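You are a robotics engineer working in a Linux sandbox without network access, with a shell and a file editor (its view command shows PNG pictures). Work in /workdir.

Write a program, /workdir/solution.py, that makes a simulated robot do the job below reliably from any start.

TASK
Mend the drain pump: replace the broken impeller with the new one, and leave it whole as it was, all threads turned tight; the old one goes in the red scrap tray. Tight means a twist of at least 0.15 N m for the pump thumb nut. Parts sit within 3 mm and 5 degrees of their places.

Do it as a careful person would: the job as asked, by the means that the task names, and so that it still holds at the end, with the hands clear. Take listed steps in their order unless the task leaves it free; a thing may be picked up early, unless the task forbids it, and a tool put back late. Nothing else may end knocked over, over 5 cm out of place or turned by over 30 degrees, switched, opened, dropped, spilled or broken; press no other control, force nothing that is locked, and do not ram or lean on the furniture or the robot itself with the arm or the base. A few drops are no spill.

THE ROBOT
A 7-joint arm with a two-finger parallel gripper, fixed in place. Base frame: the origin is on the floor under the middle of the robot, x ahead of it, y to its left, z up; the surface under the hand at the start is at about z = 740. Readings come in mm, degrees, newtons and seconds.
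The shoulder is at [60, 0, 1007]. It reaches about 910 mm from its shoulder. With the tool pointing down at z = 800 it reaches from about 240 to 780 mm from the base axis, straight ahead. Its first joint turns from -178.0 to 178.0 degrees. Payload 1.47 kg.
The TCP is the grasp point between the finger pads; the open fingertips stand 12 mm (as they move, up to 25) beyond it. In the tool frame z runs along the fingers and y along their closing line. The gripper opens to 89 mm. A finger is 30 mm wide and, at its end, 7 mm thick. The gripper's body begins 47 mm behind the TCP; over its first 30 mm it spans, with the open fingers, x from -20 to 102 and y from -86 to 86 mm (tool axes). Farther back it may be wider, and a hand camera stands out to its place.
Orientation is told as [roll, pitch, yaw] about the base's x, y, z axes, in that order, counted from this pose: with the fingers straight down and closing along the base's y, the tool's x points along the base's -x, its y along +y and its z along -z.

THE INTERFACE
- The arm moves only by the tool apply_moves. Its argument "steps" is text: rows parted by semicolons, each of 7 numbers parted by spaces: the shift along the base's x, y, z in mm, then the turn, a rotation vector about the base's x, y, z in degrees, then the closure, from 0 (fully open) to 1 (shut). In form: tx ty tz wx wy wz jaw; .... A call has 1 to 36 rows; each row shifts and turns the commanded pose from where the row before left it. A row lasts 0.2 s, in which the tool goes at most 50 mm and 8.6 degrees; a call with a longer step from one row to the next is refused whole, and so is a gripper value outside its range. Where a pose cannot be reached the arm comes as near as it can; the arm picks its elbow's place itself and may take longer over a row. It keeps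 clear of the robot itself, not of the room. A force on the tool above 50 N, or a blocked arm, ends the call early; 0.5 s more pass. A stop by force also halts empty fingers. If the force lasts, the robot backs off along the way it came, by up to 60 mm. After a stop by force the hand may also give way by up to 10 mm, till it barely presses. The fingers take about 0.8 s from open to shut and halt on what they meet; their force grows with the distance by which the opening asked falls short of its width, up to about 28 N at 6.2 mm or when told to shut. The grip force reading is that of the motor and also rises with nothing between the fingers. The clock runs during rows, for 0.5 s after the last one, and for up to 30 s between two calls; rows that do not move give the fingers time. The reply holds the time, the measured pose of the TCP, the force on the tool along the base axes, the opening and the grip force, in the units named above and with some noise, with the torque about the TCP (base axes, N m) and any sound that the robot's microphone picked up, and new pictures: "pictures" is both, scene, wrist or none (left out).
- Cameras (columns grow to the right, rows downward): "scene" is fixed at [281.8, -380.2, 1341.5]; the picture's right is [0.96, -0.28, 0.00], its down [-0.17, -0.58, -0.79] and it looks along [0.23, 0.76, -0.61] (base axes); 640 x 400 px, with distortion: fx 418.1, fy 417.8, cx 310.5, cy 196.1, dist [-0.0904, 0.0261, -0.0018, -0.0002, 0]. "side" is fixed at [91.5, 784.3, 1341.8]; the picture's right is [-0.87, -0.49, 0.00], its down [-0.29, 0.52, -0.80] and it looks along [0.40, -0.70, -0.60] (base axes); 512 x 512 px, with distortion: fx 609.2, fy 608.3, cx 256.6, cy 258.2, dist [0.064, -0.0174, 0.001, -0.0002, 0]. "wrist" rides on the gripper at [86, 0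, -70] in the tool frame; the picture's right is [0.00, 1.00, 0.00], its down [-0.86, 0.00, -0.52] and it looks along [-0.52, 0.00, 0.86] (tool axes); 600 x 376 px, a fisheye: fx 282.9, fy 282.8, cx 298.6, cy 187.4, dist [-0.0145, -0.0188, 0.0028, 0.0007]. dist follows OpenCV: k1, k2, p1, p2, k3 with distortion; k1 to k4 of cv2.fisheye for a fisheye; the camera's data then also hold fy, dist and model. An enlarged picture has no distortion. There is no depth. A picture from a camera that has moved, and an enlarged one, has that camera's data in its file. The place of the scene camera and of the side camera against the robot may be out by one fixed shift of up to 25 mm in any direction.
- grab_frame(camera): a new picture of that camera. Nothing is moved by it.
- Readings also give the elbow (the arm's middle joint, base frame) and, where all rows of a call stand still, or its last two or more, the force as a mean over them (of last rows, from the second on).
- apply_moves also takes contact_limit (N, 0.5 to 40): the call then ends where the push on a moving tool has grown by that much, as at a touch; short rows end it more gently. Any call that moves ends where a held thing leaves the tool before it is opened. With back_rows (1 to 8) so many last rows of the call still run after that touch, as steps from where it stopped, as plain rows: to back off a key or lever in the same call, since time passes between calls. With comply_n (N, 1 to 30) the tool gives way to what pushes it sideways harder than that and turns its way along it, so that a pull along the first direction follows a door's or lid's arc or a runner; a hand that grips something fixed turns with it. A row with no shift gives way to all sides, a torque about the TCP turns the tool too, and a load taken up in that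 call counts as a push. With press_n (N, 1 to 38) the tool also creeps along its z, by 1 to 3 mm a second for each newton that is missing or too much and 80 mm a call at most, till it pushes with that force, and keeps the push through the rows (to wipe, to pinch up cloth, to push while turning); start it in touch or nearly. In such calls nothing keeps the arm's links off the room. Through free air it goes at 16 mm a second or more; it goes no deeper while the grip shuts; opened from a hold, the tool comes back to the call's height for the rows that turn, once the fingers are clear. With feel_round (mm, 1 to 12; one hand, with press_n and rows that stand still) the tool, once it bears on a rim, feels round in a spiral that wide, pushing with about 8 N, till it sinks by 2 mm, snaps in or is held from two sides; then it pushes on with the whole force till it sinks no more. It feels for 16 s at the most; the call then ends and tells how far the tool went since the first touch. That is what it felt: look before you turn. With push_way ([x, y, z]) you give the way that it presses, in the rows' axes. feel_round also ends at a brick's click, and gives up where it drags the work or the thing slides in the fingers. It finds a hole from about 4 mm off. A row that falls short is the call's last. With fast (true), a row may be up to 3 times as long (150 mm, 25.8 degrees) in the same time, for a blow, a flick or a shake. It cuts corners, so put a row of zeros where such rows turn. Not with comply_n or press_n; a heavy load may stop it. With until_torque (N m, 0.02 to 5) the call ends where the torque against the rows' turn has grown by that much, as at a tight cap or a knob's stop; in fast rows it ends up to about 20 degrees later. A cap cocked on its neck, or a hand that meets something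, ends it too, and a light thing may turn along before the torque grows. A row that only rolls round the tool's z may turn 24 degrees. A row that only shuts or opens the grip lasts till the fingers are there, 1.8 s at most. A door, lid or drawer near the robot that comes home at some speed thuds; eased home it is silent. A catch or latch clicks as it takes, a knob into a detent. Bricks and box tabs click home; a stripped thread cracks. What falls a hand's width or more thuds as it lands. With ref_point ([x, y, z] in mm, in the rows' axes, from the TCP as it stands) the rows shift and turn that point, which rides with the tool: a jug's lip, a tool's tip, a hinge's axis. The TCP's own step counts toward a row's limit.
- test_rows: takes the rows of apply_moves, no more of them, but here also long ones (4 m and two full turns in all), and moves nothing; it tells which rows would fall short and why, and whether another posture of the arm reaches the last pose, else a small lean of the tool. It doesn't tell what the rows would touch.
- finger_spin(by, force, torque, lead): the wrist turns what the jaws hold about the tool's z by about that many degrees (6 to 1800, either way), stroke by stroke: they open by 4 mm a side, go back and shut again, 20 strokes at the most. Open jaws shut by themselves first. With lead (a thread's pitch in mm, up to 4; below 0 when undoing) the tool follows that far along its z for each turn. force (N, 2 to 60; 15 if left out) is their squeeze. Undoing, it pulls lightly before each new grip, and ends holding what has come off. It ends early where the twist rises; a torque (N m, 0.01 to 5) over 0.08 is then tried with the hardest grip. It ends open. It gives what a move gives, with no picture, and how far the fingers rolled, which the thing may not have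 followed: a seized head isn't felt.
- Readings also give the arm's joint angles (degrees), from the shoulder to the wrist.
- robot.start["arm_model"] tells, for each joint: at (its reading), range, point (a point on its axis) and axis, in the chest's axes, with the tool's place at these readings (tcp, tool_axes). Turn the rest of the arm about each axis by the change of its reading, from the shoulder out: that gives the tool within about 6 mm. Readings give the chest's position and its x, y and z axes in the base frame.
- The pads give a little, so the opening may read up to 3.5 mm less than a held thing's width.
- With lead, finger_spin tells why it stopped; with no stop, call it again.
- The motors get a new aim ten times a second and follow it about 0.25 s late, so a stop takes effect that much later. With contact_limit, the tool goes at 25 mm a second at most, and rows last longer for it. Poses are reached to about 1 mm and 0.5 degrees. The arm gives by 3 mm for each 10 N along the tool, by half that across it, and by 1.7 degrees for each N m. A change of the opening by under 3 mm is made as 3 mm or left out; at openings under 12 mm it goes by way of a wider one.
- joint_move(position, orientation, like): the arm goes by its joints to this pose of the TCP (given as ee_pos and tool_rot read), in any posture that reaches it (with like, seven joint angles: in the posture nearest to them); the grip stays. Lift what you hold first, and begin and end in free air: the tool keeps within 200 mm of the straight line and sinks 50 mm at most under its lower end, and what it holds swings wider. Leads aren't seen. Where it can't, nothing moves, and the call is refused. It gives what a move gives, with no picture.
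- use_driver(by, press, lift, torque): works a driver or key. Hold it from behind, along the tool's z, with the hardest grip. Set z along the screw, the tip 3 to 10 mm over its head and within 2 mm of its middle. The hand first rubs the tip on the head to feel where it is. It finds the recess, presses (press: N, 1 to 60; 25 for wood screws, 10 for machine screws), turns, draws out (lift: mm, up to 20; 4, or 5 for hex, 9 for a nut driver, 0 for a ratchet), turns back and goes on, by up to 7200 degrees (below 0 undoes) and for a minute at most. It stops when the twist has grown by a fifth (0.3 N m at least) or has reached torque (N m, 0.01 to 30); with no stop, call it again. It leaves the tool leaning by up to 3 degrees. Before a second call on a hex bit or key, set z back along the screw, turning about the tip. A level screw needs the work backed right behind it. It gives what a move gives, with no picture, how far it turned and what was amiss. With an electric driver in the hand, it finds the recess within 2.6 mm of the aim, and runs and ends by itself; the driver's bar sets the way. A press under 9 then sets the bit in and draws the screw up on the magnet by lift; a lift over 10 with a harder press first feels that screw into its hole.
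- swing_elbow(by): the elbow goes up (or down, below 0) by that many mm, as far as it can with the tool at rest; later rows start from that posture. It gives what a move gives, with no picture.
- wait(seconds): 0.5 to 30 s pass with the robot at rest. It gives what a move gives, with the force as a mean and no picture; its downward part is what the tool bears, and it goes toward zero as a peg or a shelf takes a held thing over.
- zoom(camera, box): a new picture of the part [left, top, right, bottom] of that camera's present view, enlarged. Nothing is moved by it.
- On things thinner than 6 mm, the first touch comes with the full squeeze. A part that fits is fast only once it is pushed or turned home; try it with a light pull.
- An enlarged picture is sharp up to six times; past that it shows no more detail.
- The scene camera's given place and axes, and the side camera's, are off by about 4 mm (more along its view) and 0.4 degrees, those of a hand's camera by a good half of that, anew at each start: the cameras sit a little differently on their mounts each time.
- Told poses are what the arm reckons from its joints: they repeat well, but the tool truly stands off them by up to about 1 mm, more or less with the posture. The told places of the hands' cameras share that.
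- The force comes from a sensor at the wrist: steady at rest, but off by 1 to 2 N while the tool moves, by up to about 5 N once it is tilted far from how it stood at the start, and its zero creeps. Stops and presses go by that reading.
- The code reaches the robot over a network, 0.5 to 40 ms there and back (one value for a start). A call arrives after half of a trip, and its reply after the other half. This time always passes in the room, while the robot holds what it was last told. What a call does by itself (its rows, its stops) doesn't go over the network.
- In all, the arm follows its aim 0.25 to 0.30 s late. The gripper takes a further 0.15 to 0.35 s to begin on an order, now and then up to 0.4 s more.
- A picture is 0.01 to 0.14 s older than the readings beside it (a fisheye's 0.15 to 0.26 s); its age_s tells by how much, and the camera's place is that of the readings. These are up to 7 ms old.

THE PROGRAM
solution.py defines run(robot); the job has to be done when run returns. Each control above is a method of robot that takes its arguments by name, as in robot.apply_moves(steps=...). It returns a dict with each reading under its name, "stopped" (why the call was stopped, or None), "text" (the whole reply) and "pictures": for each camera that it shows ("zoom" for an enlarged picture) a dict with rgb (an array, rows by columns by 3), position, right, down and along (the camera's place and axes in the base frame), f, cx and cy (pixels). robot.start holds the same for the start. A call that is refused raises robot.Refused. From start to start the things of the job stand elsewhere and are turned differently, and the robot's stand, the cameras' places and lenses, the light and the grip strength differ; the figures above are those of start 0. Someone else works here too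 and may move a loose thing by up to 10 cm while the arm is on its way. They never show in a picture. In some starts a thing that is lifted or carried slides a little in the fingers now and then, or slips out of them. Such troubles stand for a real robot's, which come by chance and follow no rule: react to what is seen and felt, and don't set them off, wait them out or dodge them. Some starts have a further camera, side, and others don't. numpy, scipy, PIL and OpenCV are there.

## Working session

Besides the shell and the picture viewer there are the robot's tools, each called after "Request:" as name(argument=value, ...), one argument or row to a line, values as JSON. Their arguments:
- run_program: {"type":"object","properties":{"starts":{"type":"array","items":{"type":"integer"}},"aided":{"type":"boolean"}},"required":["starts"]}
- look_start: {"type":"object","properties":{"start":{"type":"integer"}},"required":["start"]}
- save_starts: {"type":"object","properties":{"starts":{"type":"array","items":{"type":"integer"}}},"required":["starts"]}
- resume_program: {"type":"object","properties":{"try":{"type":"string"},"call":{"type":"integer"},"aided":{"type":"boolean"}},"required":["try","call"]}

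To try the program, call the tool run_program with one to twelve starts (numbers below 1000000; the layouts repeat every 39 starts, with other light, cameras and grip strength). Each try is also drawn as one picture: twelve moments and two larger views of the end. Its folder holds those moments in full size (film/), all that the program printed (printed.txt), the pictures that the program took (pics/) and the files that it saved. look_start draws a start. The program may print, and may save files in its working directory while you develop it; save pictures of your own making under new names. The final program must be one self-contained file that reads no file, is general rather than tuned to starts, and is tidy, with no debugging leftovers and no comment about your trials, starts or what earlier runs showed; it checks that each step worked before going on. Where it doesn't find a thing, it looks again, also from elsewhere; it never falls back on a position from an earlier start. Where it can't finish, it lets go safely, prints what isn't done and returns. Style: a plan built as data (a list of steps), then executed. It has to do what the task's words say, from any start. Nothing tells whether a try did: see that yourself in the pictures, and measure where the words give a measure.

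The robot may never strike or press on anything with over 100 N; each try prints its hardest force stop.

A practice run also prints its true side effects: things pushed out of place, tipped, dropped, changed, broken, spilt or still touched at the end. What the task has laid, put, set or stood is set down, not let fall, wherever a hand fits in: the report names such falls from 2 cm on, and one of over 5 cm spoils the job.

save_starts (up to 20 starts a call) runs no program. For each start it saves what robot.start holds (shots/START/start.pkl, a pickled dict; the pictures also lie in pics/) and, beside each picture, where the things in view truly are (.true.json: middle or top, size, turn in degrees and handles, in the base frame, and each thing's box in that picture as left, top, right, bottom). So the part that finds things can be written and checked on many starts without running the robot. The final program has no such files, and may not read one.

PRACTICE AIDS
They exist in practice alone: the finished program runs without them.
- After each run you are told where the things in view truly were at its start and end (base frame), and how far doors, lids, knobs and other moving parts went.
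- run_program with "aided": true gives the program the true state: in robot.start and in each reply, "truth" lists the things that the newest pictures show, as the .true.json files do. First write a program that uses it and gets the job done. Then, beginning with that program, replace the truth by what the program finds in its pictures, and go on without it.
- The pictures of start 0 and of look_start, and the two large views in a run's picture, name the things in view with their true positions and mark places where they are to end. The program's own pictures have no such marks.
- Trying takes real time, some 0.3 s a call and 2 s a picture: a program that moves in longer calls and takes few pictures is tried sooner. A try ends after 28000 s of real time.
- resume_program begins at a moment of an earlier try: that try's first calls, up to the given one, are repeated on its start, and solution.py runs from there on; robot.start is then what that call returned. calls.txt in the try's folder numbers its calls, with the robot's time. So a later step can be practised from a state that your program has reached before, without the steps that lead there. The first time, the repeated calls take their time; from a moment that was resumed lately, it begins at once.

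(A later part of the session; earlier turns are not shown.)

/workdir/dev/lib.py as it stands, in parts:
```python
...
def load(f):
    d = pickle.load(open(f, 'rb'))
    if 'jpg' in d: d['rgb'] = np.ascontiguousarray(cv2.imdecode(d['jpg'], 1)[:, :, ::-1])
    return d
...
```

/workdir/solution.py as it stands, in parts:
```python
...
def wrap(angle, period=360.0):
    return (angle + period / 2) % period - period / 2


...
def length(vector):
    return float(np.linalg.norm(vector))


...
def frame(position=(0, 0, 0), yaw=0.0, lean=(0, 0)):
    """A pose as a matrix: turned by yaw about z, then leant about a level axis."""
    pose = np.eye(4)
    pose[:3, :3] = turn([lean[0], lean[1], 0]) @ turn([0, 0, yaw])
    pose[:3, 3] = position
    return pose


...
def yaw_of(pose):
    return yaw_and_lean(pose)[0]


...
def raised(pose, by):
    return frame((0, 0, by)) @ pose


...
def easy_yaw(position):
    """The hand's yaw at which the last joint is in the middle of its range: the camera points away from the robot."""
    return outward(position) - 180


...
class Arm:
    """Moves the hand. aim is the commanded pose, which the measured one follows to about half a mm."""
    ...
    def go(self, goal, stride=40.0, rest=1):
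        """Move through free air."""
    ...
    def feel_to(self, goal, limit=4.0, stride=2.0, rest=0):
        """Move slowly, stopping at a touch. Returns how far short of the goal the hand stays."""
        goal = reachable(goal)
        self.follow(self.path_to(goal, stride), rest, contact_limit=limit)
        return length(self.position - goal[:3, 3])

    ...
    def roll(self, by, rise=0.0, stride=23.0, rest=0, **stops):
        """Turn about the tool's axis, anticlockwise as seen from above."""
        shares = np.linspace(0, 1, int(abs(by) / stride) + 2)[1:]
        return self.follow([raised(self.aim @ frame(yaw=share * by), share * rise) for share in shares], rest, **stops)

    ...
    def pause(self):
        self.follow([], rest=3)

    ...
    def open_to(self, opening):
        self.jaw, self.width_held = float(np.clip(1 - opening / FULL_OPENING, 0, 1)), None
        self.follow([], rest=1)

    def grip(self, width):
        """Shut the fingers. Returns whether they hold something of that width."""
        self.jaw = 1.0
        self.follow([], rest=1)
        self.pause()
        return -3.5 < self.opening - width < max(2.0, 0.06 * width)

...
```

```bash
cd /workdir && sed -n 541,732p solution.py
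```

```text
class Arm:
    """Moves the hand. aim is the commanded pose, which the measured one follows to about half a mm."""

    def __init__(self, robot):
        self.robot, self.reply = robot, robot.start
        self.aim, self.jaw = self.hand, float(np.clip(1 - self.opening / FULL_OPENING, 0, 1))
        self.width_held, self.sounds = None, ''
        self.mount = np.zeros(6)
        self.lens = robot.grab_frame(camera='wrist')['pictures']['wrist']
        self.camera_in_hand = inverse(self.hand) @ View(self.lens, self.mount).told

    @property
    def hand(self):
        pose = frame(self.reply['ee_pos'])
        pose[:3, :3] = Rotation.from_euler('xyz', self.reply['tool_rot'], degrees=True).as_matrix()
        return pose

    @property
    def position(self):
        return np.array(self.reply['ee_pos'], float)

    @property
    def force(self):
        return np.array(self.reply.get('mean force', self.reply['contact_force']), float)

    @property
    def opening(self):
        return self.reply['opening']

    def note(self, reply):
        """Take in a reply. Returns why its call was stopped, if it was."""
        self.reply = reply
        self.sounds += ' '.join(line for line in reply['text'].splitlines() if line.startswith('heard'))
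        return reply['stopped'] or ''

    def follow(self, poses, rest=0, **stops):
        """Run through the poses, a row each, then rest for some rows. Returns why it was stopped, if it was."""
        poses = [*poses, *(poses[-1:] or [self.aim]) * rest]
        for first in range(0, len(poses), 36):
            path = [self.aim, *poses[first:first + 36]]
            rows = [(*(end - start)[:3, 3], *turn_from(start, end), self.jaw) for start, end in zip(path, path[1:])]
            text = '; '.join(' '.join(f'{value:.4f}' for value in row) for row in rows)
            stopped = self.note(self.robot.apply_moves(steps=text, **stops))
            self.track(path, stopped)
            if self.width_held and (self.opening < self.width_held - 4 or 'left the tool' in stopped):
                self.width_held = None
                raise Dropped('the held part left the fingers')
            if stopped:
                return stopped
        return None

    def track(self, path, stopped):
        """Work out where a call has left the commanded pose; in free air the measured pose corrects it."""
        hand, self.aim = self.hand, path[-1]
        if 'on the row' in stopped:
            passed = [between(*ends, share) for ends in zip(path, path[1:]) for share in np.linspace(0, 1, 9)]
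            self.aim = min(passed, key=lambda pose: gap(pose, hand))
        elif stopped or (gap(self.aim, hand) > 4 and length(self.force) < 3):
            self.aim = hand
        elif gap(path[0], path[-1]) > 2 and gap(path[-2], path[-1]) < 5 and length(self.force) < 1.5:
            self.aim = between(self.aim, hand, 0.25)

    def resume_aim(self):
        """With open fingers, draw the commanded position halfway to the measured one."""
        self.aim = frame((self.hand - self.aim)[:3, 3] / 2) @ self.aim

    def path_to(self, goal, stride):
        """Poses up to the goal, turning the hand the way that keeps the last joint within its range."""
        start, (yaw, lean), (_, goal_lean) = self.aim[:3, 3], yaw_and_lean(self.aim), yaw_and_lean(goal)
        wound = easy_yaw(start) - self.reply['joint angles'][6]
        yaw, goal_yaw = wound + wrap(yaw - wound), easy_yaw(goal[:3, 3]) + wrist_turn(goal)
        shift, spin, tip = goal[:3, 3] - start, goal_yaw - yaw, goal_lean - lean
        count = int(max(length(shift) / stride, np.hypot(spin, length(tip)) / 8)) + 1
        return [frame(start + share * shift, yaw + share * spin, lean + share * tip)
                for share in np.linspace(0, 1, count + 1)[1:]]

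    def go(self, goal, stride=40.0, rest=1):
        """Move through free air."""
        goal = reachable(goal)
        for _ in range(3):
            stopped = self.follow(self.path_to(goal, stride), rest)
            if gap(self.hand, goal) < 5:
                return
            if stopped and length(self.force) > 10:
                break
        raise Trouble(f'the hand did not get to {np.round(goal[:3, 3])}')

    def go_through(self, poses, stride=30.0, **stops):
        """Move through free air by way of poses that lie close together."""
        steps = []
        for start, end in zip([self.aim, *poses], map(reachable, poses)):
            start = steps[-1] if steps else start
            count = int(max(length((end - start)[:3, 3]) / stride, length(turn_from(start, end)) / 8.3)) + 1
            steps += [between(start, end, share) for share in np.linspace(0, 1, count + 1)[1:]]
        self.follow(steps, rest=1, **stops)
        if gap(self.hand, steps[-1]) > 5:
            raise Trouble(f'the hand did not get to {np.round(steps[-1][:3, 3])}')

    def feel_to(self, goal, limit=4.0, stride=2.0, rest=0):
        """Move slowly, stopping at a touch. Returns how far short of the goal the hand stays."""
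        goal = reachable(goal)
        self.follow(self.path_to(goal, stride), rest, contact_limit=limit)
        return length(self.position - goal[:3, 3])

    def shift(self, by, stride=10.0, rest=0, **stops):
        shares = np.linspace(0, 1, int(length(by) / stride) + 2)[1:]
        return self.follow([frame(share * np.asarray(by)) @ self.aim for share in shares], rest, **stops)

    def roll(self, by, rise=0.0, stride=23.0, rest=0, **stops):
        """Turn about the tool's axis, anticlockwise as seen from above."""
        shares = np.linspace(0, 1, int(abs(by) / stride) + 2)[1:]
        return self.follow([raised(self.aim @ frame(yaw=share * by), share * rise) for share in shares], rest, **stops)

    def press(self, **search):
        """Press the held part down lightly for a moment; with feel_round, circle with it till it sinks."""
        self.follow([], rest=10, press_n=8, **search)
        self.aim = self.hand

    def holds_twist(self, twist):
        """Whether what the fingers are turning clockwise withstands this twist, now or at a further try. Ends open."""
        borne = self.reply['wrist_torque'][2]
        stopped = self.note(self.robot.finger_spin(by=60, force=28, torque=twist, lead=THREAD_PITCH))
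        self.aim, self.jaw, self.width_held = self.hand, 1 - self.opening / FULL_OPENING, None
        return 'torque asked' in stopped or borne - self.reply['wrist_torque'][2] > twist

    def pause(self):
        self.follow([], rest=3)

    def rise_to(self, height):
        if self.position[2] < height - 2:
            self.go(raised(self.aim, height - self.aim[2, 3]), rest=0)

    def bear(self, way, force, done):
        """Pull (way 1) or push (way -1) straight, harder and harder up to the force, till done() holds.

        The arm bends under the load, so each step also takes out the side force. Ends unloaded."""
        finished = False
        for _ in range(60):
            stopped = self.shift([*np.clip(0.2 * self.force[:2], -1.5, 1.5), 1.5 * way])
            finished = done()
            if stopped or finished or abs(self.force[2]) > force:
                break
        if abs(self.force[2]) > 3:
            self.shift((self.hand - self.aim)[:3, 3], stride=4.0)
        return finished

    def right_posture(self):
        """Turning the hand lets the elbow sink to one side, and leaning it may turn the wrist over; undo both."""
        if abs(self.reply['joint angles'][4]) > 100:
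            self.follow(self.path_to(raised(self.aim, max(0, HIGH_UP - self.aim[2, 3])), 40.0))
            side = outward(self.position)
            place = [*(SHOULDER + 420 * heading(side))[:2], HIGH_UP]
            like = [side, 10, 0, 90, 0, 80, 0]
            self.note(self.robot.joint_move(position=place, orientation=[0, 0, wrap(side - 180)], like=like))
            self.aim = self.hand
        for _ in range(12):
            height = self.reply['elbow'][2]
            if abs(self.reply['joint angles'][2]) < 30:
                return
            self.note(self.robot.swing_elbow(by=12))
            if self.reply['elbow'][2] < height + 3:
                return

    def open_to(self, opening):
        self.jaw, self.width_held = float(np.clip(1 - opening / FULL_OPENING, 0, 1)), None
        self.follow([], rest=1)

    def grip(self, width):
        """Shut the fingers. Returns whether they hold something of that width."""
        self.jaw = 1.0
        self.follow([], rest=1)
        self.pause()
        return -3.5 < self.opening - width < max(2.0, 0.06 * width)

    def screens(self):
        return placed([*fingers(self.opening), CAMERA_BRACKET], self.hand)

    def look(self):
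        return View(self.robot.grab_frame(camera='wrist')['pictures']['wrist'], self.mount, self.screens())

    def look_at(self, points):
        """An enlarged picture of the part of the view that holds the points."""
        whole = View(self.lens, self.mount)
        whole.told = self.hand @ self.camera_in_hand
        pixels, size = whole.project(points), self.lens['rgb'].shape[1::-1]
        low, high = pixels.min(0) - 6, pixels.max(0) + 6
        low = np.clip(low, 0, np.subtract(size, 40))
        high = np.clip(high, low + 40, size)
        reply = self.robot.zoom(camera='wrist', box=[int(v) for v in (*low, *high)])
        return View(reply['pictures']['zoom'], self.mount, self.screens())
```

```bash
cd /workdir && sed -n 1540,1733p solution.py
```

```text
        for _ in range(5):
            if not (self.measure_grip() and self.measure_pump()):
                return False
            if part.solids is NUT:
                self.measure_stud(part)
            if gap(self.arm.hand, over_seat(part.entry + 10)) < 4:
                self.arm.go(over_seat(part.entry + 3), 5.0)
                self.arm.feel_to(over_seat(-2), 5.0, 1.5)
                if not is_on():
                    self.arm.press()
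                if not is_on():
                    self.arm.press(feel_round=3)
                off_again = raised(self.arm.aim, over_seat(part.entry + 4)[2, 3] - self.arm.aim[2, 3])
                if is_on() or self.arm.feel_to(off_again, 10.0) > 6:
                    return True
            self.arm.go(over_seat(part.entry + 10), 10.0, rest=2)
        return False

    def mount(self):
        """Put the held part on the pump, pressing an impeller till it snaps. Returns whether it is then seen there."""
        def has_snapped():
            return 'snap' in self.arm.sounds

        part, self.arm.sounds = self.held, ''
        if tilt_of(self.grip.pose) > 4 or abs(wrist_turn(self.home(part, self.grip))) > 150:
            self.park()
            return False
        if not self.set_on(part):
            self.park()
            self.refind_pump()
            return False
        fast = 'impeller' not in part.name or has_snapped() or self.arm.bear(-1, 42, has_snapped)
        part.pose = self.held_pose()
        self.release(part)
        return self.sits_on_pump(part) and fast and part.rest == part.loose

    def moving(self, part, action):
        """Pick a part and do something with it, till that has worked. If it slips out of the fingers, find it again."""
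        for _ in range(12):
            try:
                self.pick(part)
                if part.mounted:
                    self.lift_off(part)
                if action():
                    return
            except Dropped:
                print(f'The {part.name} slipped out of the fingers.')
                part.pose, part.mounted, part.fallen = self.held_pose(), False, True
                self.release(part)
                if apart(part.pose[:3, 3], (self.pump @ part.seat)[:3, 3]) < 70:
                    self.sits_on_pump(part)
        raise Trouble(f'the {part.name} could not be brought to its place')

    # ------------------------------------------------------------ the threads

    def take_nut(self, nut, wrist):
        """Grip a nut on its stud, with the wrist turned to begin a stroke."""
        def hand():
            place = (self.pump @ nut.seat)[:3, 3] + [0, 0, nut.hold + nut.rest]
            return frame(place, easy_yaw(place) + wrist)

        self.grip = usual_grips(nut)[0]
        if length(self.arm.position - hand()[:3, 3]) < 6:
            self.arm.open_to(self.grip.width + 9)
            self.arm.roll(wrist - wrist_turn(self.arm.aim))
            self.arm.resume_aim()
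            self.arm.go(hand(), rest=0)
            if self.arm.grip(self.grip.width):
                return
            self.release(nut)
        for _ in range(4):
            self.arm.open_to(self.grip.width + GAPE)
            self.travel(raised(hand(), 28))
            if self.measure_part(nut, []):
                self.arm.go(raised(hand(), 20), 10.0)
                if self.arm.feel_to(hand(), 5.0, 3.0) < 2.5 and self.arm.grip(self.grip.width):
                    return
                self.release(nut)
        raise Trouble(f'the {nut.name} could not be gripped on its stud')

    def comes_away(self):
        """Try the held thing with a light pull, and set it back."""
        start = self.arm.position[2]
        self.arm.shift([0, 0, 2.5], stride=1.5, rest=2)
        loose = self.arm.position[2] - start > 1.3
        self.arm.shift([0, 0, -2.5], stride=1.5)
        return loose

    def unscrew(self, name):
        nut = self.parts[name]
        for _ in range(24):
            self.take_nut(nut, -STROKE / 2)
            self.arm.roll(STROKE, STROKE_LEAD)
            nut.rest = min(nut.rest + STROKE_LEAD, THREAD_LENGTH)
            if nut.rest == THREAD_LENGTH and self.comes_away():
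                self.release(nut)
                return
        raise Trouble(f'the {name} does not come off its thread')

    def screw_down(self, name):
        nut = self.parts[name]
        for _ in range(24):
            self.take_nut(nut, STROKE / 2)
            self.arm.shift([0, 0, -0.7])
            snug = self.arm.roll(-STROKE, -STROKE_LEAD, until_torque=SNUG)
            nut.rest = max(nut.rest - STROKE_LEAD, 0)
            if snug and nut.rest < 1:
                self.release(nut)
                nut.rest = 0
                return
        raise Trouble(f'the {name} does not draw down')

    def tighten(self, name):
        """Turn the nut as hard as the fingers can, then test that it withstands the twist."""
        nut = self.parts[name]
        for _ in range(8):
            self.take_nut(nut, STROKE / 2)
            self.arm.roll(-STROKE / 2)
            if self.arm.holds_twist(TIGHT):
                self.release(nut)
                return
        raise Trouble(f'the {name} does not get tight')

    # ------------------------------------------------------------ the plan's steps

    def fetch(self, name):
        """Find a part and, if the hand can only reach it leaning, stand it nearer."""
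        part = self.parts[name]
        self.locate(part)
        if tilt_of(self.choose_grip(part).pose) > 4:
            self.moving(part, self.park)

    def take_off(self, name):
        self.moving(self.parts[name], self.park)

    def throw_out(self, name):
        self.moving(self.parts[name], self.scrap)

    def keep_scrapped(self, name):
        if not self.is_scrapped(self.parts[name]):
            self.throw_out(name)

    def put_on(self, name):
        self.moving(self.parts[name], self.mount)

    def leave(self):
        """Put down what is still held, and take the hand clear."""
        if self.held and not self.held.mounted:
            with suppress(Trouble, Dropped):
                self.park()
        if self.held:
            with suppress(Dropped):
                self.arm.feel_to(raised(self.arm.aim, TABLE_Z - self.arm.position[2]), 3.5)
            self.release(self.held)
        self.arm.open_to(self.arm.opening + 12)
        self.arm.rise_to(TABLE_Z + 250)


PLAN = [
    ('find the pump', Job.find_pump),
    ('measure the pump', Job.calibrate),
    ('bring the new impeller within reach', Job.fetch, 'new impeller'),
    ('undo the first nut', Job.unscrew, 'first nut'),
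    ('take the first nut off', Job.take_off, 'first nut'),
    ('undo the second nut', Job.unscrew, 'second nut'),
    ('take the second nut off', Job.take_off, 'second nut'),
    ('take the cover off', Job.take_off, 'cover'),
    ('take the housing off', Job.take_off, 'housing'),
    ('put the old impeller in the scrap tray', Job.throw_out, 'old impeller'),
    ('press the new impeller on', Job.put_on, 'new impeller'),
    ('put the housing on', Job.put_on, 'housing'),
    ('put the cover on', Job.put_on, 'cover'),
    ('put the first nut on', Job.put_on, 'first nut'),
    ('screw the first nut down', Job.screw_down, 'first nut'),
    ('put the second nut on', Job.put_on, 'second nut'),
    ('screw the second nut down', Job.screw_down, 'second nut'),
    ('tighten the first nut', Job.tighten, 'first nut'),
    ('tighten the second nut', Job.tighten, 'second nut'),
    ('see that the old impeller has stayed in the scrap tray', Job.keep_scrapped, 'old impeller'),
]


def run(robot):
    job = Job(robot)
    for i, (_, step, *arguments) in enumerate(PLAN):
        try:
            step(job, *arguments)
        except Exception as trouble:
            print(f'Stopped: {trouble}. Not done: ' + '; '.join(item[0] for item in PLAN[i:]) + '.')
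            break
    else:
        print('The pump is mended.')
    with suppress(Trouble, Dropped, robot.Refused):
        job.leave()
```

```bash
cd /workdir && ls runs/034_start2013 dev; tail -n 25 runs/034_start2013/calls.txt | cut -c1-220; echo; cat runs/034_start2013/printed.txt | tail -n 40; echo; tail -n 6 runs/034_start2011/calls.txt | cut -c1-220; tail -n 6 runs/034_start2005/calls.txt | cut -c1-220
```

```text
dev:
base.py
base2.py
brief.py
build.sh
ed.py
ev.py
evs.sh
fk.py
geo.py
hooks.py
inj.sh
inject.py
lib.py
mont.py
moves.py
nuts.py
pk.py
stats.py
t1.py
t2.py
t3.py
t4.py
t5.py
t6.py
tail.py
x1.py
x_arm.py
x_feel.py
x_tight.py

runs/034_start2013:
calls.txt
film
film.png
pics
printed.txt
solution.py
600 917.7 s apply_moves
601 919.1 s apply_moves
602 930.8 s finger_spin
603 931.9 s apply_moves
604 933.7 s apply_moves
605 934.4 s apply_moves
606 935.2 s apply_moves
607 938.1 s apply_moves
608 939.2 s apply_moves
609 939.3 s zoom
610 940.9 s apply_moves
611 942.9 s apply_moves
612 944.0 s apply_moves
613 945.2 s apply_moves
614 946.5 s apply_moves
615 958.3 s finger_spin
616 959.7 s apply_moves
617 961.4 s apply_moves
618 962.2 s apply_moves
619 964.1 s apply_moves
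620 964.1 s zoom
621 970.2 s apply_moves
622 970.2 s grab_frame
623 971.5 s apply_moves
624 972.5 s apply_moves

The pump is mended.

605 950.1 s apply_moves
606 950.1 s zoom
607 955.3 s apply_moves
608 955.4 s grab_frame
609 956.7 s apply_moves
610 957.7 s apply_moves
658 1036.4 s apply_moves
659 1036.5 s zoom
660 1041.9 s apply_moves
661 1041.9 s grab_frame
662 1043.3 s apply_moves
663 1044.3 s apply_moves
```

```bash
cd /workdir && cat dev/x_tight.py; echo ------; cat dev/build.sh; echo ------; sed -n 1,16p solution.py; sed -n 203,244p solution.py; sed -n 916,992p solution.py; sed -n 1025,1075p solution.py
```

```text
def _run(robot):
    arm = Arm(robot); arm.jaw=1.0
    def nutyaw():
        r2=robot.grab_frame(camera='wrist')
        return [t['yaw'] for t in (r2.get('truth') or []) if ('nut' in t['name'] and abs(t['centre'][1]-374)<8) or 'motor' in t['name']]
    def show(t): print(t, round(yaw_of(arm.hand)), nutyaw(), arm.reply['wrist_torque'][2], arm.opening, (arm.reply['stopped'] or '')[:45])
    def back():
        arm.open_to(33); arm.roll(90-wrist_turn(arm.aim)); arm.grip(23.7); show('regrip')
    show('factory')
    for k in range(9): arm.roll(4); show('undo')
    arm.roll(30); back()
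    for tq in (0.1,0.15,0.2,0.25):
        r=robot.finger_spin(by=120,force=28,torque=tq,lead=1); arm.reply=r; arm.aim=arm.hand
        print([l for l in r['text'].split('\n')[8:] if not l.startswith(('joint','elbow','chest'))]); show('spin %.2f'%tq)
    back(); arm.roll(-150); show('fast 150'); 
    back(); arm.roll(-150); show('fast 150 again')
------
#!/bin/bash
cd /workdir; cat src/*.py > solution.py
[ "$1" = final ] || cat dev/hooks.py $1 >> solution.py
python3 -m py_compile solution.py && wc -l solution.py
------
"""Replace the drain pump's impeller.

The hand camera finds every part by fitting the edges of a simple solid model to its pictures.
Lengths are in mm, angles in degrees, forces in N and twists in N m.
"""
from contextlib import suppress
from copy import copy
from dataclasses import dataclass
from itertools import product
from operator import itemgetter

import cv2
import numpy as np
from scipy import ndimage
from scipy.spatial.transform import Rotation



# ---------------------------------------------------------------- the pump's parts and the hand
# Each part's origin is at the middle of its foot. The pump's x runs along its studs, its outlet points to -y.

STUD_X, STUD_TOP, SHAFT_TOP, PUMP_TOP = 50.0, 115.0, 80.0, 128.0
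THREAD_LENGTH, THREAD_PITCH = 6.0, 1.0
SCRAP_TRAY, PARTS_TRAY, TRAY_FLOOR, TRAY_RIM = 130.0, 240.0, 4.0, 14.0
OUTLET_AXIS = frame((0, 0, 12.5), lean=(90, 0))

STUD = rod(3, 88, STUD_TOP - 1, spacing=1)
MOTOR = [
    block(-84.6, 84.6, -54.5, 54.5, 0, 6.3, edges='top', spacing=4),
    block(-33, 33, -30.2, 30.2, 6, 45.2, corner=2, edges='top', spacing=4),
    block(-23, 23, 30.2, 51.3, 6, 40.4, corner=3, edges='top', spacing=3),
    Prism(diamond(34, 12), 54.6, 62, edges='top'),
    rod(21.9, 62, 66.1, edges='top'),
    rod(3, 66, SHAFT_TOP - 1, spacing=1),
    *[rod(6.5, 62, 88, x=x, spacing=1.5) for x in (-STUD_X, STUD_X)],
    *placed([STUD], frame((-STUD_X, 0, 0))), *placed([STUD], frame((STUD_X, 0, 0))),
]
PLATE_TOP = np.array([(x, y, 6.3) for x in range(-78, 79, 6) for y in range(-48, 49, 6)])
RED_BLOCK = np.array([[(x, y, 40) for x in range(-18, 19, 6)] for y in (40, 44, 48)], float)
HOUSING = [
    rod(29.15, 0, 32, holes=[(0, 0, 23.96)], edges='top foot sides'),
    *[Prism([(x, 0, 9.1), (0.68 * x, 0, 9.1)], 26, 32, holes=[(x, 0, 3.43)], edges='top', spacing=1.2)
      for x in (-STUD_X, STUD_X)],
    rod(9.5, 27, 48, pose=OUTLET_AXIS, edges='sides'),
    rod(9.8, 48, 54, pose=OUTLET_AXIS, edges='top'),
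]
COVER = [
    Prism(diamond(29.15, 10.08), 0, 6, holes=[(x, 0, 3.44) for x in (-STUD_X, STUD_X)], edges='top foot'),
    rod(12, 6, 27, edges=''),
    rod(13.2, 27, 29, edges=''),
    rod(11.95, 29, 34.1, holes=[(0, 0, 8.93)], edges='top', spacing=1.5),
]
NUT = [
    rod(7, 0, 9, holes=[(0, 0, 3.28)], edges=''),
    rod(11.53, 9, 21, holes=[(0, 0, 3.28)], edges='top sides', spacing=1.5),
]


class Part:
    name: str
    solids: list
    tint: object            # tells the part's colour from others
    ring: tuple             # its round top: the radius of an edge, a radius that shows the colour, the height
    radius: float           # of its footprint
    height: float
    period: float           # the turn after which it looks the same
    handles: tuple          # the widths across which it can be held, each with its height; the usual one first
    hold: float             # the TCP's height over its foot in the usual grip
    grips: tuple            # the hand's yaws in that grip
    seat: np.ndarray        # its place on the pump
    entry: float            # its height over the seat as it meets the studs or the shaft
    seatings: tuple = (0,)  # the yaws at which it may sit there
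    loose: float = 0.0      # how high over the seat it comes to rest when set on
    mounted: bool = True
    rest: float = 0.0       # how high over the seat it stands now
    pose: np.ndarray = None
    fallen: bool = False    # it may lie any way up

    def freedom(self, shift, tilt=0):
        """How far a fit may move the part, along and about its own axes."""
        return shift, shift, shift if tilt else 3, tilt, tilt, max(tilt, 5) * (self.period > 30)

    def middle(self, pose):
        return moved(pose, [0, 0, self.height / 2])


@dataclass
class Grip:
    pose: np.ndarray  # the part's, in the hand
    width: float

    def hand_at(self, pose):
        return pose @ inverse(self.pose)

    def solids(self):
        """The opened hand, and where its fingertips go as they shut."""
        return [*fingers(self.width + GAPE), *fingers(self.width)[::4], *HAND_BODY]

    def way_out(self, part):
        """How far the opened hand has to back off to be clear of the part."""
        return cloud(part.solids, self.pose)[:, 2].max() + finger_reach(self.width) + 12

    def standing_lean(self):
        """The hand's lean about its own axes, within its limits, at which the part is most nearly upright."""
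        return frame(lean=np.clip(-yaw_and_lean(self.pose)[1], (-10, LEANS[0]), (10, LEANS[-1])))

    def tilt_left(self):
        return tilt_of(self.standing_lean() @ self.pose)


def make_parts():
    def nut(name, x):
        yaws = tuple(range(0, 360, 30))
        return Part(name, NUT, is_brass, (11.5, 7.5, 21), radius=12, height=21, period=30, handles=((23.7, 15),),
                    hold=32, grips=yaws, seat=frame((x, 0, 100)), entry=15, seatings=yaws, loose=THREAD_LENGTH)

    def wheel(name, vanes, tint, hold, mounted):
        return Part(name, impeller(vanes), tint, (20, 14, 3.5), radius=20, height=23, period=360 / len(vanes),
                    handles=((15, 19), (40, 2)), hold=hold, grips=vanes, seat=frame((0, 0, 67)), entry=13,
                    seatings=vanes, loose=2.5, mounted=mounted)

    parts = [
        nut('first nut', -STUD_X),
        nut('second nut', STUD_X),
        Part('cover', COVER, is_blue, (8.9, 10.6, 34), radius=60, height=34, period=180,
             handles=((26.5, 28), (58.3, 3)), hold=33.5, grips=(0, 180), seat=frame((0, 0, 94)), entry=21),
        Part('housing', HOUSING, is_pale, (24, 26.5, 32), radius=60, height=32, period=360,
             handles=((58, 24), (58, 12)), hold=39.4, grips=(43, 137, 223, 317), seat=frame((0, 0, 62)), entry=27),
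        wheel('old impeller', (0, 180), is_tawny, 34.5, mounted=True),
        wheel('new impeller', (0, 90, 180, 270), is_pale, 38.7, mounted=False),
    ]
    return {part.name: part for part in parts}


def usual_grips(part):
SURVEYS = [[(450, -80, 1090), (450, 230, 1090), (440, 520, 1090)],
           [(480, 80, 1110), (470, 390, 1110), (400, 600, 1090)]]
BENCH_MIDDLE = (550, 250)

# How far a fitted pose may be off, along and about its own axes.
ON_TABLE = (5, 5, 0, 0, 0, 5)
ON_BENCH = (5, 5, 3, 0, 0, 5)
ON_PUMP = (0.5, 0.5, 4, 0, 0, 3)
IN_HAND = (1.5, 1, 3, 0.5, 3, 8)
MOUNT_FREEDOM = (3, 3, 3, 0.3, 0.3, 0.3)

CLEAR_FIT, GOOD_FIT, FAIR_FIT = 0.7, 0.55, 0.45
CRUISE_HEIGHT = TABLE_Z + PUMP_TOP + 40
STROKE = 180.0
STROKE_LEAD = THREAD_PITCH * STROKE / 360
SNUG, TIGHT = 0.12, 0.18


class Job:
    def __init__(self, robot):
        self.arm, self.parts = Arm(robot), make_parts()
        self.bench = self.pump = self.held = self.grip = None
        self.surveys, self.overview = 0, []

    # ------------------------------------------------------------ what stands where

    def pump_solids(self, without=None):
        mounted = [part for part in self.parts.values() if part.mounted and part is not without]
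        return MOTOR + [solid for part in mounted for solid in placed(part.solids, raised(part.seat, part.rest))]

    def loose_parts(self, without=None):
        return [part for part in self.parts.values()
                if not part.mounted and part.pose is not None and part not in (without, self.held)]

    def held_pose(self):
        return self.arm.hand @ self.grip.pose

    def obstacles(self, without=None):
        """Points on everything that stands on the table."""
        pump = [moved(self.pump, PLATE_TOP), cloud(self.pump_solids(without), self.pump)]
        parts = [cloud(other.solids, other.pose) for other in self.loose_parts(without)]
        return np.vstack([self.bench.tall_points(), *pump, *parts])

    def clearance(self, hand, grip, points):
        """How far the wrist and the hand, opened for the grip, keep from the points."""
        points = points[np.linalg.norm(points - hand[:3, 3], axis=1) < 380]
        solids = [*placed(grip.solids(), hand), *placed([WRIST], wrist_frame(hand))]
        return min(solid.distance(points).min(initial=100) for solid in solids)

    # ------------------------------------------------------------ getting about
```

```bash
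cd /workdir && cat > dev/x_gauge.py <<'EOF'


def run(robot):
    arm = Arm(robot)

    def things():
        return robot.grab_frame(camera='scene').get('truth') or []

    def nut_near(place):
        nuts = [t for t in things() if 'nut' in t['name']]
        return min(nuts, key=lambda t: length(np.array(t['centre'][:2]) - place[:2])) if nuts else None

    nuts = [t for t in things() if 'nut' in t['name']]
    print([(t['name'], t['centre'], t.get('yaw')) for t in nuts])
    for nut in nuts:
        place = np.array([*nut['centre'][:2], 872.0])
        hand = frame(place, easy_yaw(place))
        arm.open_to(40)
        arm.go(raised(hand, 60))
        arm.go(raised(hand, 20), 10.0)
        arm.feel_to(hand, 5.0, 3.0)
        print('gripped', arm.grip(23.7), arm.opening)
        zero = arm.reply['wrist_torque'][2]
        start = yaw_of(arm.hand)
        for k in range(14):
            arm.roll(-1.0, rest=2)
            r = robot.grab_frame(camera='wrist').get('truth') or []
            seen = [t for t in r if 'nut' in t['name'] and length(np.array(t['centre'][:2]) - place[:2]) < 10]
            print(f"  hand {wrap(yaw_of(arm.hand) - start):6.1f}  twist {arm.reply['wrist_torque'][2] - zero:6.3f}  nut yaw",
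                  [t.get('yaw') for t in seen], 'was', nut.get('yaw'))
        arm.open_to(40)
        arm.go(raised(arm.aim, 70), 10.0)
EOF
cat /tmp/final_v4.py dev/x_gauge.py > solution.py && python3 -m py_compile solution.py && ls shots | head -3 && python3 - <<'EOF'
import json,glob
f=sorted(glob.glob('/workdir/shots/*/pics/*scene*.true.json'))[0]
d=json.load(open(f))
print([t for t in (d if isinstance(d,list) else d.get('things',d)) if 'nut' in str(t)][:2])
EOF
```

```text
0
1
10
[{'name': 'pump thumb nut', 'centre': [488.0, 269.0, 850.0], 'size': [24.0, 24.0, 21.0], 'yaw': -46.0, 'tilt': 0, 'foot_top_z': [840.0, 861.0], 'box': [306, 174, 319, 188]}, {'name': 'pump thumb nut', 'centre': [558.0, 197.0, 850.0], 'size': [24.0, 24.0, 21.0], 'yaw': -46.0, 'tilt': 0, 'foot_top_z': [840.0, 861.0], 'box': [352, 188, 365, 203]}]
```

Request:
resume_program(
  try="034_start2005",
  call=663,
  aided=true,
)

```text
start 2005: the program ran to its end; ended at 1107 s after 74 calls; force stops 0; side effects: none; picture: runs/035_start2005/film.png
truly, at the start (base frame, mm): pump motor middle [448.0, 302.0, 797.0], turned -100.0 degrees; pump housing middle [436.0, 304.0, 818.0], turned -100.0 degrees; pump cover middle [448.0, 302.0, 851.0], turned -100.0 degrees; new impeller middle [568.0, 584.0, 755.0], turned 146.0 degrees; pump thumb nut middle [457.0, 352.0, 850.0], turned -100.0 degrees; pump thumb nut middle [440.0, 253.0, 850.0], turned -100.0 degrees; red scrap tray top [500.0, 77.0, 744.0], turned -69.0 degrees; red scrap tray middle [500.0, 77.0, 747.0], turned -69.0 degrees
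truly, at the end (base frame, mm): pump motor middle [445.0, 301.0, 797.0], turned -100.0 degrees; pump housing middle [433.0, 304.0, 818.0], turned -101.0 degrees; pump cover middle [445.0, 301.0, 851.0], turned -100.0 degrees; new impeller middle [445.0, 301.0, 819.0], turned 80.0 degrees; pump thumb nut middle [454.0, 351.0, 850.0], turned -148.0 degrees; pump thumb nut middle [436.0, 252.0, 850.0], turned -124.0 degrees; broken impeller middle [500.0, 76.0, 755.0], turned -100.0 degrees; red scrap tray top [500.0, 77.0, 744.0], turned -69.0 degrees; red scrap tray middle [500.0, 77.0, 747.0], turned -69.0 degrees; leaflet middle [804.0, 302.0, 873.0], turned -91.0 degrees; parts tray middle [514.0, 596.0, 747.0], turned -110.0 degrees
[('pump thumb nut', [454.0, 350.0, 850.0], -146.0), ('pump thumb nut', [436.0, 252.0, 850.0], -122.0)]
gripped True 23.6
  hand   -0.6  twist  0.240  nut yaw [-147.0] was -146.0
  hand   -1.8  twist  0.240  nut yaw [-147.0] was -146.0
  hand   -3.0  twist  0.240  nut yaw [-147.0] was -146.0
  hand   -3.9  twist  0.250  nut yaw [-147.0] was -146.0
  hand   -4.7  twist  0.250  nut yaw [-147.0] was -146.0
  hand   -5.9  twist  0.260  nut yaw [-148.0] was -146.0
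  hand   -6.9  twist  0.180  nut yaw [-148.0] was -146.0
  hand   -7.9  twist  0.140  nut yaw [-148.0] was -146.0
  hand   -8.9  twist  0.180  nut yaw [-148.0] was -146.0
  hand  -10.0  twist  0.170  nut yaw [-148.0] was -146.0
  hand  -10.9  twist  0.080  nut yaw [-148.0] was -146.0
  hand  -12.1  twist  0.070  nut yaw [-148.0] was -146.0
  hand  -13.0  twist  0.190  nut yaw [-148.0] was -146.0
  hand  -13.8  twist  0.120  nut yaw [-148.0] was -146.0
gripped True 23.6
  hand   -0.5  twist  0.240  nut yaw [-122.0] was -122.0
  hand   -1.7  twist  0.200  nut yaw [-123.0] was -122.0
  hand   -2.3  twist  0.180  nut yaw [-123.0] was -122.0
  hand   -3.5  twist  0.240  nut yaw [-123.0] was -122.0
  hand   -4.7  twist  0.250  nut yaw [-123.0] was -122.0
  hand   -5.6  twist  0.240  nut yaw [-123.0] was -122.0
  hand   -6.6  twist  0.200  nut yaw [-123.0] was -122.0
  hand   -7.6  twist  0.180  nut yaw [-123.0] was -122.0
  hand   -8.7  twist  0.140  nut yaw [-124.0] was -122.0
  hand   -9.6  twist  0.170  nut yaw [-124.0] was -122.0
  hand  -10.8  twist  0.040  nut yaw [-124.0] was -122.0
  hand  -11.9  twist  0.100  nut yaw [-124.0] was -122.0
  hand  -12.8  twist  0.140  nut yaw [-124.0] was -122.0
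  hand  -13.7  twist  0.140  nut yaw [-124.0] was -122.0
```

```bash
cd /workdir && cp /tmp/final_v4.py solution.py && md5sum solution.py && python3 - <<'EOF'
p='/workdir/dev/x_gauge.py'
s=open(p).read()
s=s.replace("""        print('gripped', arm.grip(23.7), arm.opening)
        zero = arm.reply['wrist_torque'][2]
""","""        arm.pause()
        zero = arm.reply['wrist_torque'][2]
        print('zero with open fingers', zero)
        print('gripped', arm.grip(23.7), arm.opening, 'twist', round(arm.reply['wrist_torque'][2] - zero, 3))
""").replace("range(14)","range(8)")
s=s.replace("""        arm.open_to(40)
        arm.go(raised(arm.aim, 70), 10.0)
""","""        arm.open_to(40)
        arm.pause()
        print('zero after', arm.reply['wrist_torque'][2])
        arm.go(raised(arm.aim, 70), 10.0)
""")
open(p,'w').write(s)
print(s)
EOF
```

```text
00b3a5b94aeabb27aec841681f231ff1  solution.py


def run(robot):
    arm = Arm(robot)

    def things():
        return robot.grab_frame(camera='scene').get('truth') or []

    def nut_near(place):
        nuts = [t for t in things() if 'nut' in t['name']]
        return min(nuts, key=lambda t: length(np.array(t['centre'][:2]) - place[:2])) if nuts else None

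    nuts = [t for t in things() if 'nut' in t['name']]
    print([(t['name'], t['centre'], t.get('yaw')) for t in nuts])
    for nut in nuts:
        place = np.array([*nut['centre'][:2], 872.0])
        hand = frame(place, easy_yaw(place))
        arm.open_to(40)
        arm.go(raised(hand, 60))
        arm.go(raised(hand, 20), 10.0)
        arm.feel_to(hand, 5.0, 3.0)
        arm.pause()
        zero = arm.reply['wrist_torque'][2]
        print('zero with open fingers', zero)
        print('gripped', arm.grip(23.7), arm.opening, 'twist', round(arm.reply['wrist_torque'][2] - zero, 3))
        start = yaw_of(arm.hand)
        for k in range(8):
            arm.roll(-1.0, rest=2)
            r = robot.grab_frame(camera='wrist').get('truth') or []
            seen = [t for t in r if 'nut' in t['name'] and length(np.array(t['centre'][:2]) - place[:2]) < 10]
            print(f"  hand {wrap(yaw_of(arm.hand) - start):6.1f}  twist {arm.reply['wrist_torque'][2] - zero:6.3f}  nut yaw",
                  [t.get('yaw') for t in seen], 'was', nut.get('yaw'))
        arm.open_to(40)
        arm.pause()
        print('zero after', arm.reply['wrist_torque'][2])
        arm.go(raised(arm.aim, 70), 10.0)
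```

View /workdir/runs/035_start2005/film.png

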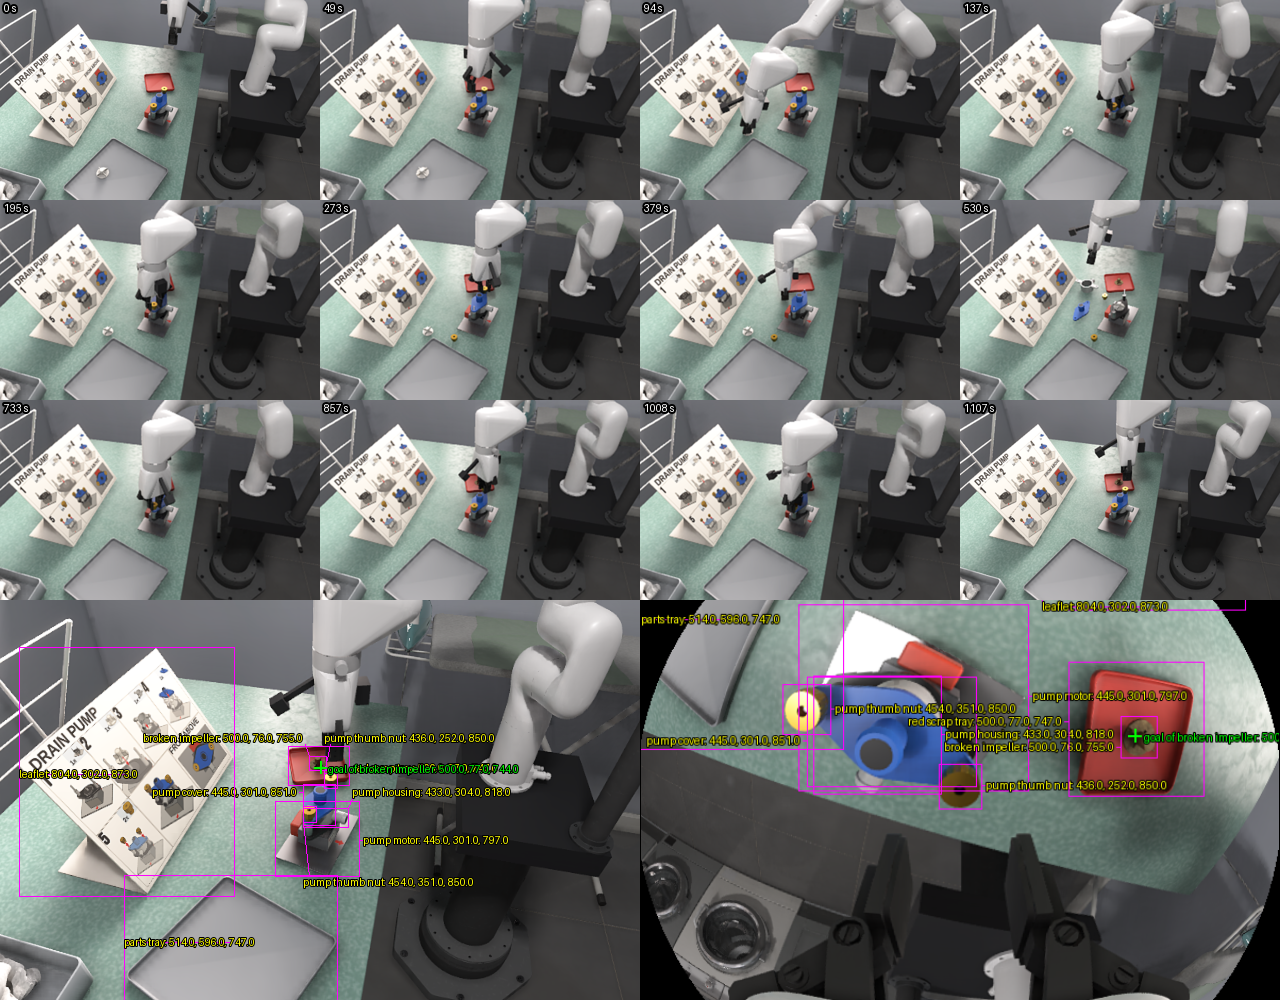

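```bash
cd /workdir && cat /tmp/final_v4.py dev/x_gauge.py > solution.py && python3 -m py_compile solution.py && echo ready
```

```text
ready
```

Request:
resume_program(
  try="034_start2005",
  call=663,
  aided=true,
)

```text
start 2005: the program ran to its end; ended at 1096 s after 54 calls; force stops 0; side effects: none; picture: runs/036_start2005/film.png
truly, at the start (base frame, mm): pump motor middle [448.0, 302.0, 797.0], turned -100.0 degrees; pump housing middle [436.0, 304.0, 818.0], turned -100.0 degrees; pump cover middle [448.0, 302.0, 851.0], turned -100.0 degrees; new impeller middle [568.0, 584.0, 755.0], turned 146.0 degrees; pump thumb nut middle [457.0, 352.0, 850.0], turned -100.0 degrees; pump thumb nut middle [440.0, 253.0, 850.0], turned -100.0 degrees; red scrap tray top [500.0, 77.0, 744.0], turned -69.0 degrees; red scrap tray middle [500.0, 77.0, 747.0], turned -69.0 degrees
truly, at the end (base frame, mm): pump motor middle [445.0, 302.0, 797.0], turned -101.0 degrees; pump housing middle [433.0, 304.0, 818.0], turned -101.0 degrees; pump cover middle [445.0, 301.0, 851.0], turned -100.0 degrees; pump thumb nut middle [454.0, 351.0, 850.0], turned -148.0 degrees; pump thumb nut middle [435.0, 252.0, 850.0], turned -124.0 degrees; broken impeller middle [500.0, 76.0, 755.0], turned -100.0 degrees; red scrap tray top [500.0, 77.0, 744.0], turned -69.0 degrees; red scrap tray middle [500.0, 77.0, 747.0], turned -69.0 degrees; leaflet middle [804.0, 302.0, 873.0], turned -91.0 degrees; parts tray middle [514.0, 596.0, 747.0], turned -110.0 degrees
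[('pump thumb nut', [454.0, 350.0, 850.0], -146.0), ('pump thumb nut', [436.0, 252.0, 850.0], -122.0)]
zero with open fingers 0.02
gripped True 23.6 twist 0.02
  hand   -0.6  twist  0.250  nut yaw [-147.0] was -146.0
  hand   -1.5  twist  0.210  nut yaw [-147.0] was -146.0
  hand   -2.6  twist  0.210  nut yaw [-147.0] was -146.0
  hand   -3.8  twist  0.250  nut yaw [-147.0] was -146.0
  hand   -4.5  twist  0.170  nut yaw [-147.0] was -146.0
  hand   -5.7  twist  0.220  nut yaw [-148.0] was -146.0
  hand   -6.7  twist  0.190  nut yaw [-148.0] was -146.0
  hand   -7.6  twist  0.240  nut yaw [-148.0] was -146.0
zero after 0.01
zero with open fingers 0.01
gripped True 23.6 twist 0.04
  hand   -0.6  twist  0.170  nut yaw [-122.0] was -122.0
  hand   -1.8  twist  0.270  nut yaw [-123.0] was -122.0
  hand   -3.1  twist  0.260  nut yaw [-123.0] was -122.0
  hand   -3.8  twist  0.240  nut yaw [-123.0] was -122.0
  hand   -4.8  twist  0.240  nut yaw [-123.0] was -122.0
  hand   -5.8  twist  0.200  nut yaw [-123.0] was -122.0
  hand   -7.4  twist  0.090  nut yaw [-123.0] was -122.0
  hand   -8.3  twist  0.160  nut yaw [-124.0] was -122.0
zero after 0.01
```

Request:
resume_program(
  try="034_start2013",
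  call=624,
  aided=true,
)

```text
start 2013: the program ran to its end; ended at 1021 s after 54 calls; force stops 0; side effects: none; picture: runs/037_start2013/film.png
truly, at the start (base frame, mm): pump motor middle [505.0, 293.0, 797.0], turned -116.0 degrees; pump housing middle [494.0, 299.0, 818.0], turned -116.0 degrees; pump cover middle [505.0, 293.0, 851.0], turned -116.0 degrees; new impeller middle [601.0, 497.0, 755.0], turned 73.0 degrees; pump thumb nut middle [527.0, 338.0, 850.0], turned -116.0 degrees; pump thumb nut middle [483.0, 248.0, 850.0], turned -116.0 degrees; red scrap tray top [573.0, 92.0, 744.0], turned -97.0 degrees; red scrap tray middle [573.0, 92.0, 747.0], turned -97.0 degrees
truly, at the end (base frame, mm): pump motor middle [505.0, 292.0, 797.0], turned -116.0 degrees; pump housing middle [494.0, 298.0, 818.0], turned -116.0 degrees; pump cover middle [506.0, 293.0, 851.0], turned -116.0 degrees; new impeller middle [505.0, 292.0, 819.0], turned -26.0 degrees; pump thumb nut middle [527.0, 337.0, 850.0], turned -43.0 degrees; pump thumb nut middle [483.0, 247.0, 850.0], turned -141.0 degrees; broken impeller middle [575.0, 94.0, 755.0], turned -116.0 degrees; red scrap tray top [573.0, 92.0, 744.0], turned -97.0 degrees; red scrap tray middle [573.0, 92.0, 747.0], turned -97.0 degrees; leaflet middle [842.0, 257.0, 873.0], turned -89.0 degrees; parts tray middle [527.0, 559.0, 747.0], turned -104.0 degrees
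[('pump thumb nut', [527.0, 337.0, 850.0], -42.0), ('pump thumb nut', [483.0, 247.0, 850.0], -140.0)]
zero with open fingers 0.0
gripped True 23.1 twist 0.04
  hand   -0.5  twist  0.130  nut yaw [-42.0] was -42.0
  hand   -1.5  twist  0.140  nut yaw [-42.0] was -42.0
  hand   -2.5  twist  0.140  nut yaw [-42.0] was -42.0
  hand   -3.5  twist  0.170  nut yaw [-42.0] was -42.0
  hand   -4.4  twist  0.300  nut yaw [-42.0] was -42.0
  hand   -5.5  twist  0.170  nut yaw [-43.0] was -42.0
  hand   -6.3  twist  0.210  nut yaw [-43.0] was -42.0
  hand   -7.4  twist  0.210  nut yaw [-43.0] was -42.0
zero after 0.0
zero with open fingers 0.0
gripped True 23.5 twist -0.04
  hand   -0.9  twist  0.010  nut yaw [-140.0] was -140.0
  hand   -1.7  twist  0.080  nut yaw [-140.0] was -140.0
  hand   -2.9  twist  0.140  nut yaw [-140.0] was -140.0
  hand   -3.7  twist  0.130  nut yaw [-140.0] was -140.0
  hand   -4.7  twist  0.190  nut yaw [-141.0] was -140.0
  hand   -5.7  twist  0.240  nut yaw [-141.0] was -140.0
  hand   -6.7  twist  0.160  nut yaw [-141.0] was -140.0
  hand   -7.6  twist  0.220  nut yaw [-141.0] was -140.0
zero after 0.0
```

```bash
cd /workdir && cp /tmp/final_v4.py solution.py && python3 -m py_compile solution.py && md5sum solution.py runs/034_start*/solution.py && grep -c "^def run" solution.py; grep -c truth solution.py; for d in runs/034_start*; do echo "$d: $(tr '\n' '|' < $d/printed.txt)"; done
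```

```text
00b3a5b94aeabb27aec841681f231ff1  solution.py
00b3a5b94aeabb27aec841681f231ff1  runs/034_start2004/solution.py
00b3a5b94aeabb27aec841681f231ff1  runs/034_start2005/solution.py
00b3a5b94aeabb27aec841681f231ff1  runs/034_start2006/solution.py
00b3a5b94aeabb27aec841681f231ff1  runs/034_start2007/solution.py
00b3a5b94aeabb27aec841681f231ff1  runs/034_start2008/solution.py
00b3a5b94aeabb27aec841681f231ff1  runs/034_start2009/solution.py
00b3a5b94aeabb27aec841681f231ff1  runs/034_start2010/solution.py
00b3a5b94aeabb27aec841681f231ff1  runs/034_start2011/solution.py
00b3a5b94aeabb27aec841681f231ff1  runs/034_start2012/solution.py
00b3a5b94aeabb27aec841681f231ff1  runs/034_start2013/solution.py
00b3a5b94aeabb27aec841681f231ff1  runs/034_start2014/solution.py
00b3a5b94aeabb27aec841681f231ff1  runs/034_start2015/solution.py
1
0
runs/034_start2004: The pump is mended.|
runs/034_start2005: The first nut slipped out of the fingers.|The pump is mended.|
runs/034_start2006: The pump is mended.|
runs/034_start2007: The pump is mended.|
runs/034_start2008: The pump is mended.|
runs/034_start2009: The pump is mended.|
runs/034_start2010: The pump is mended.|
runs/034_start2011: The pump is mended.|
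runs/034_start2012: The pump is mended.|
runs/034_start2013: The pump is mended.|
runs/034_start2014: The pump is mended.|
runs/034_start2015: The pump is mended.|
```

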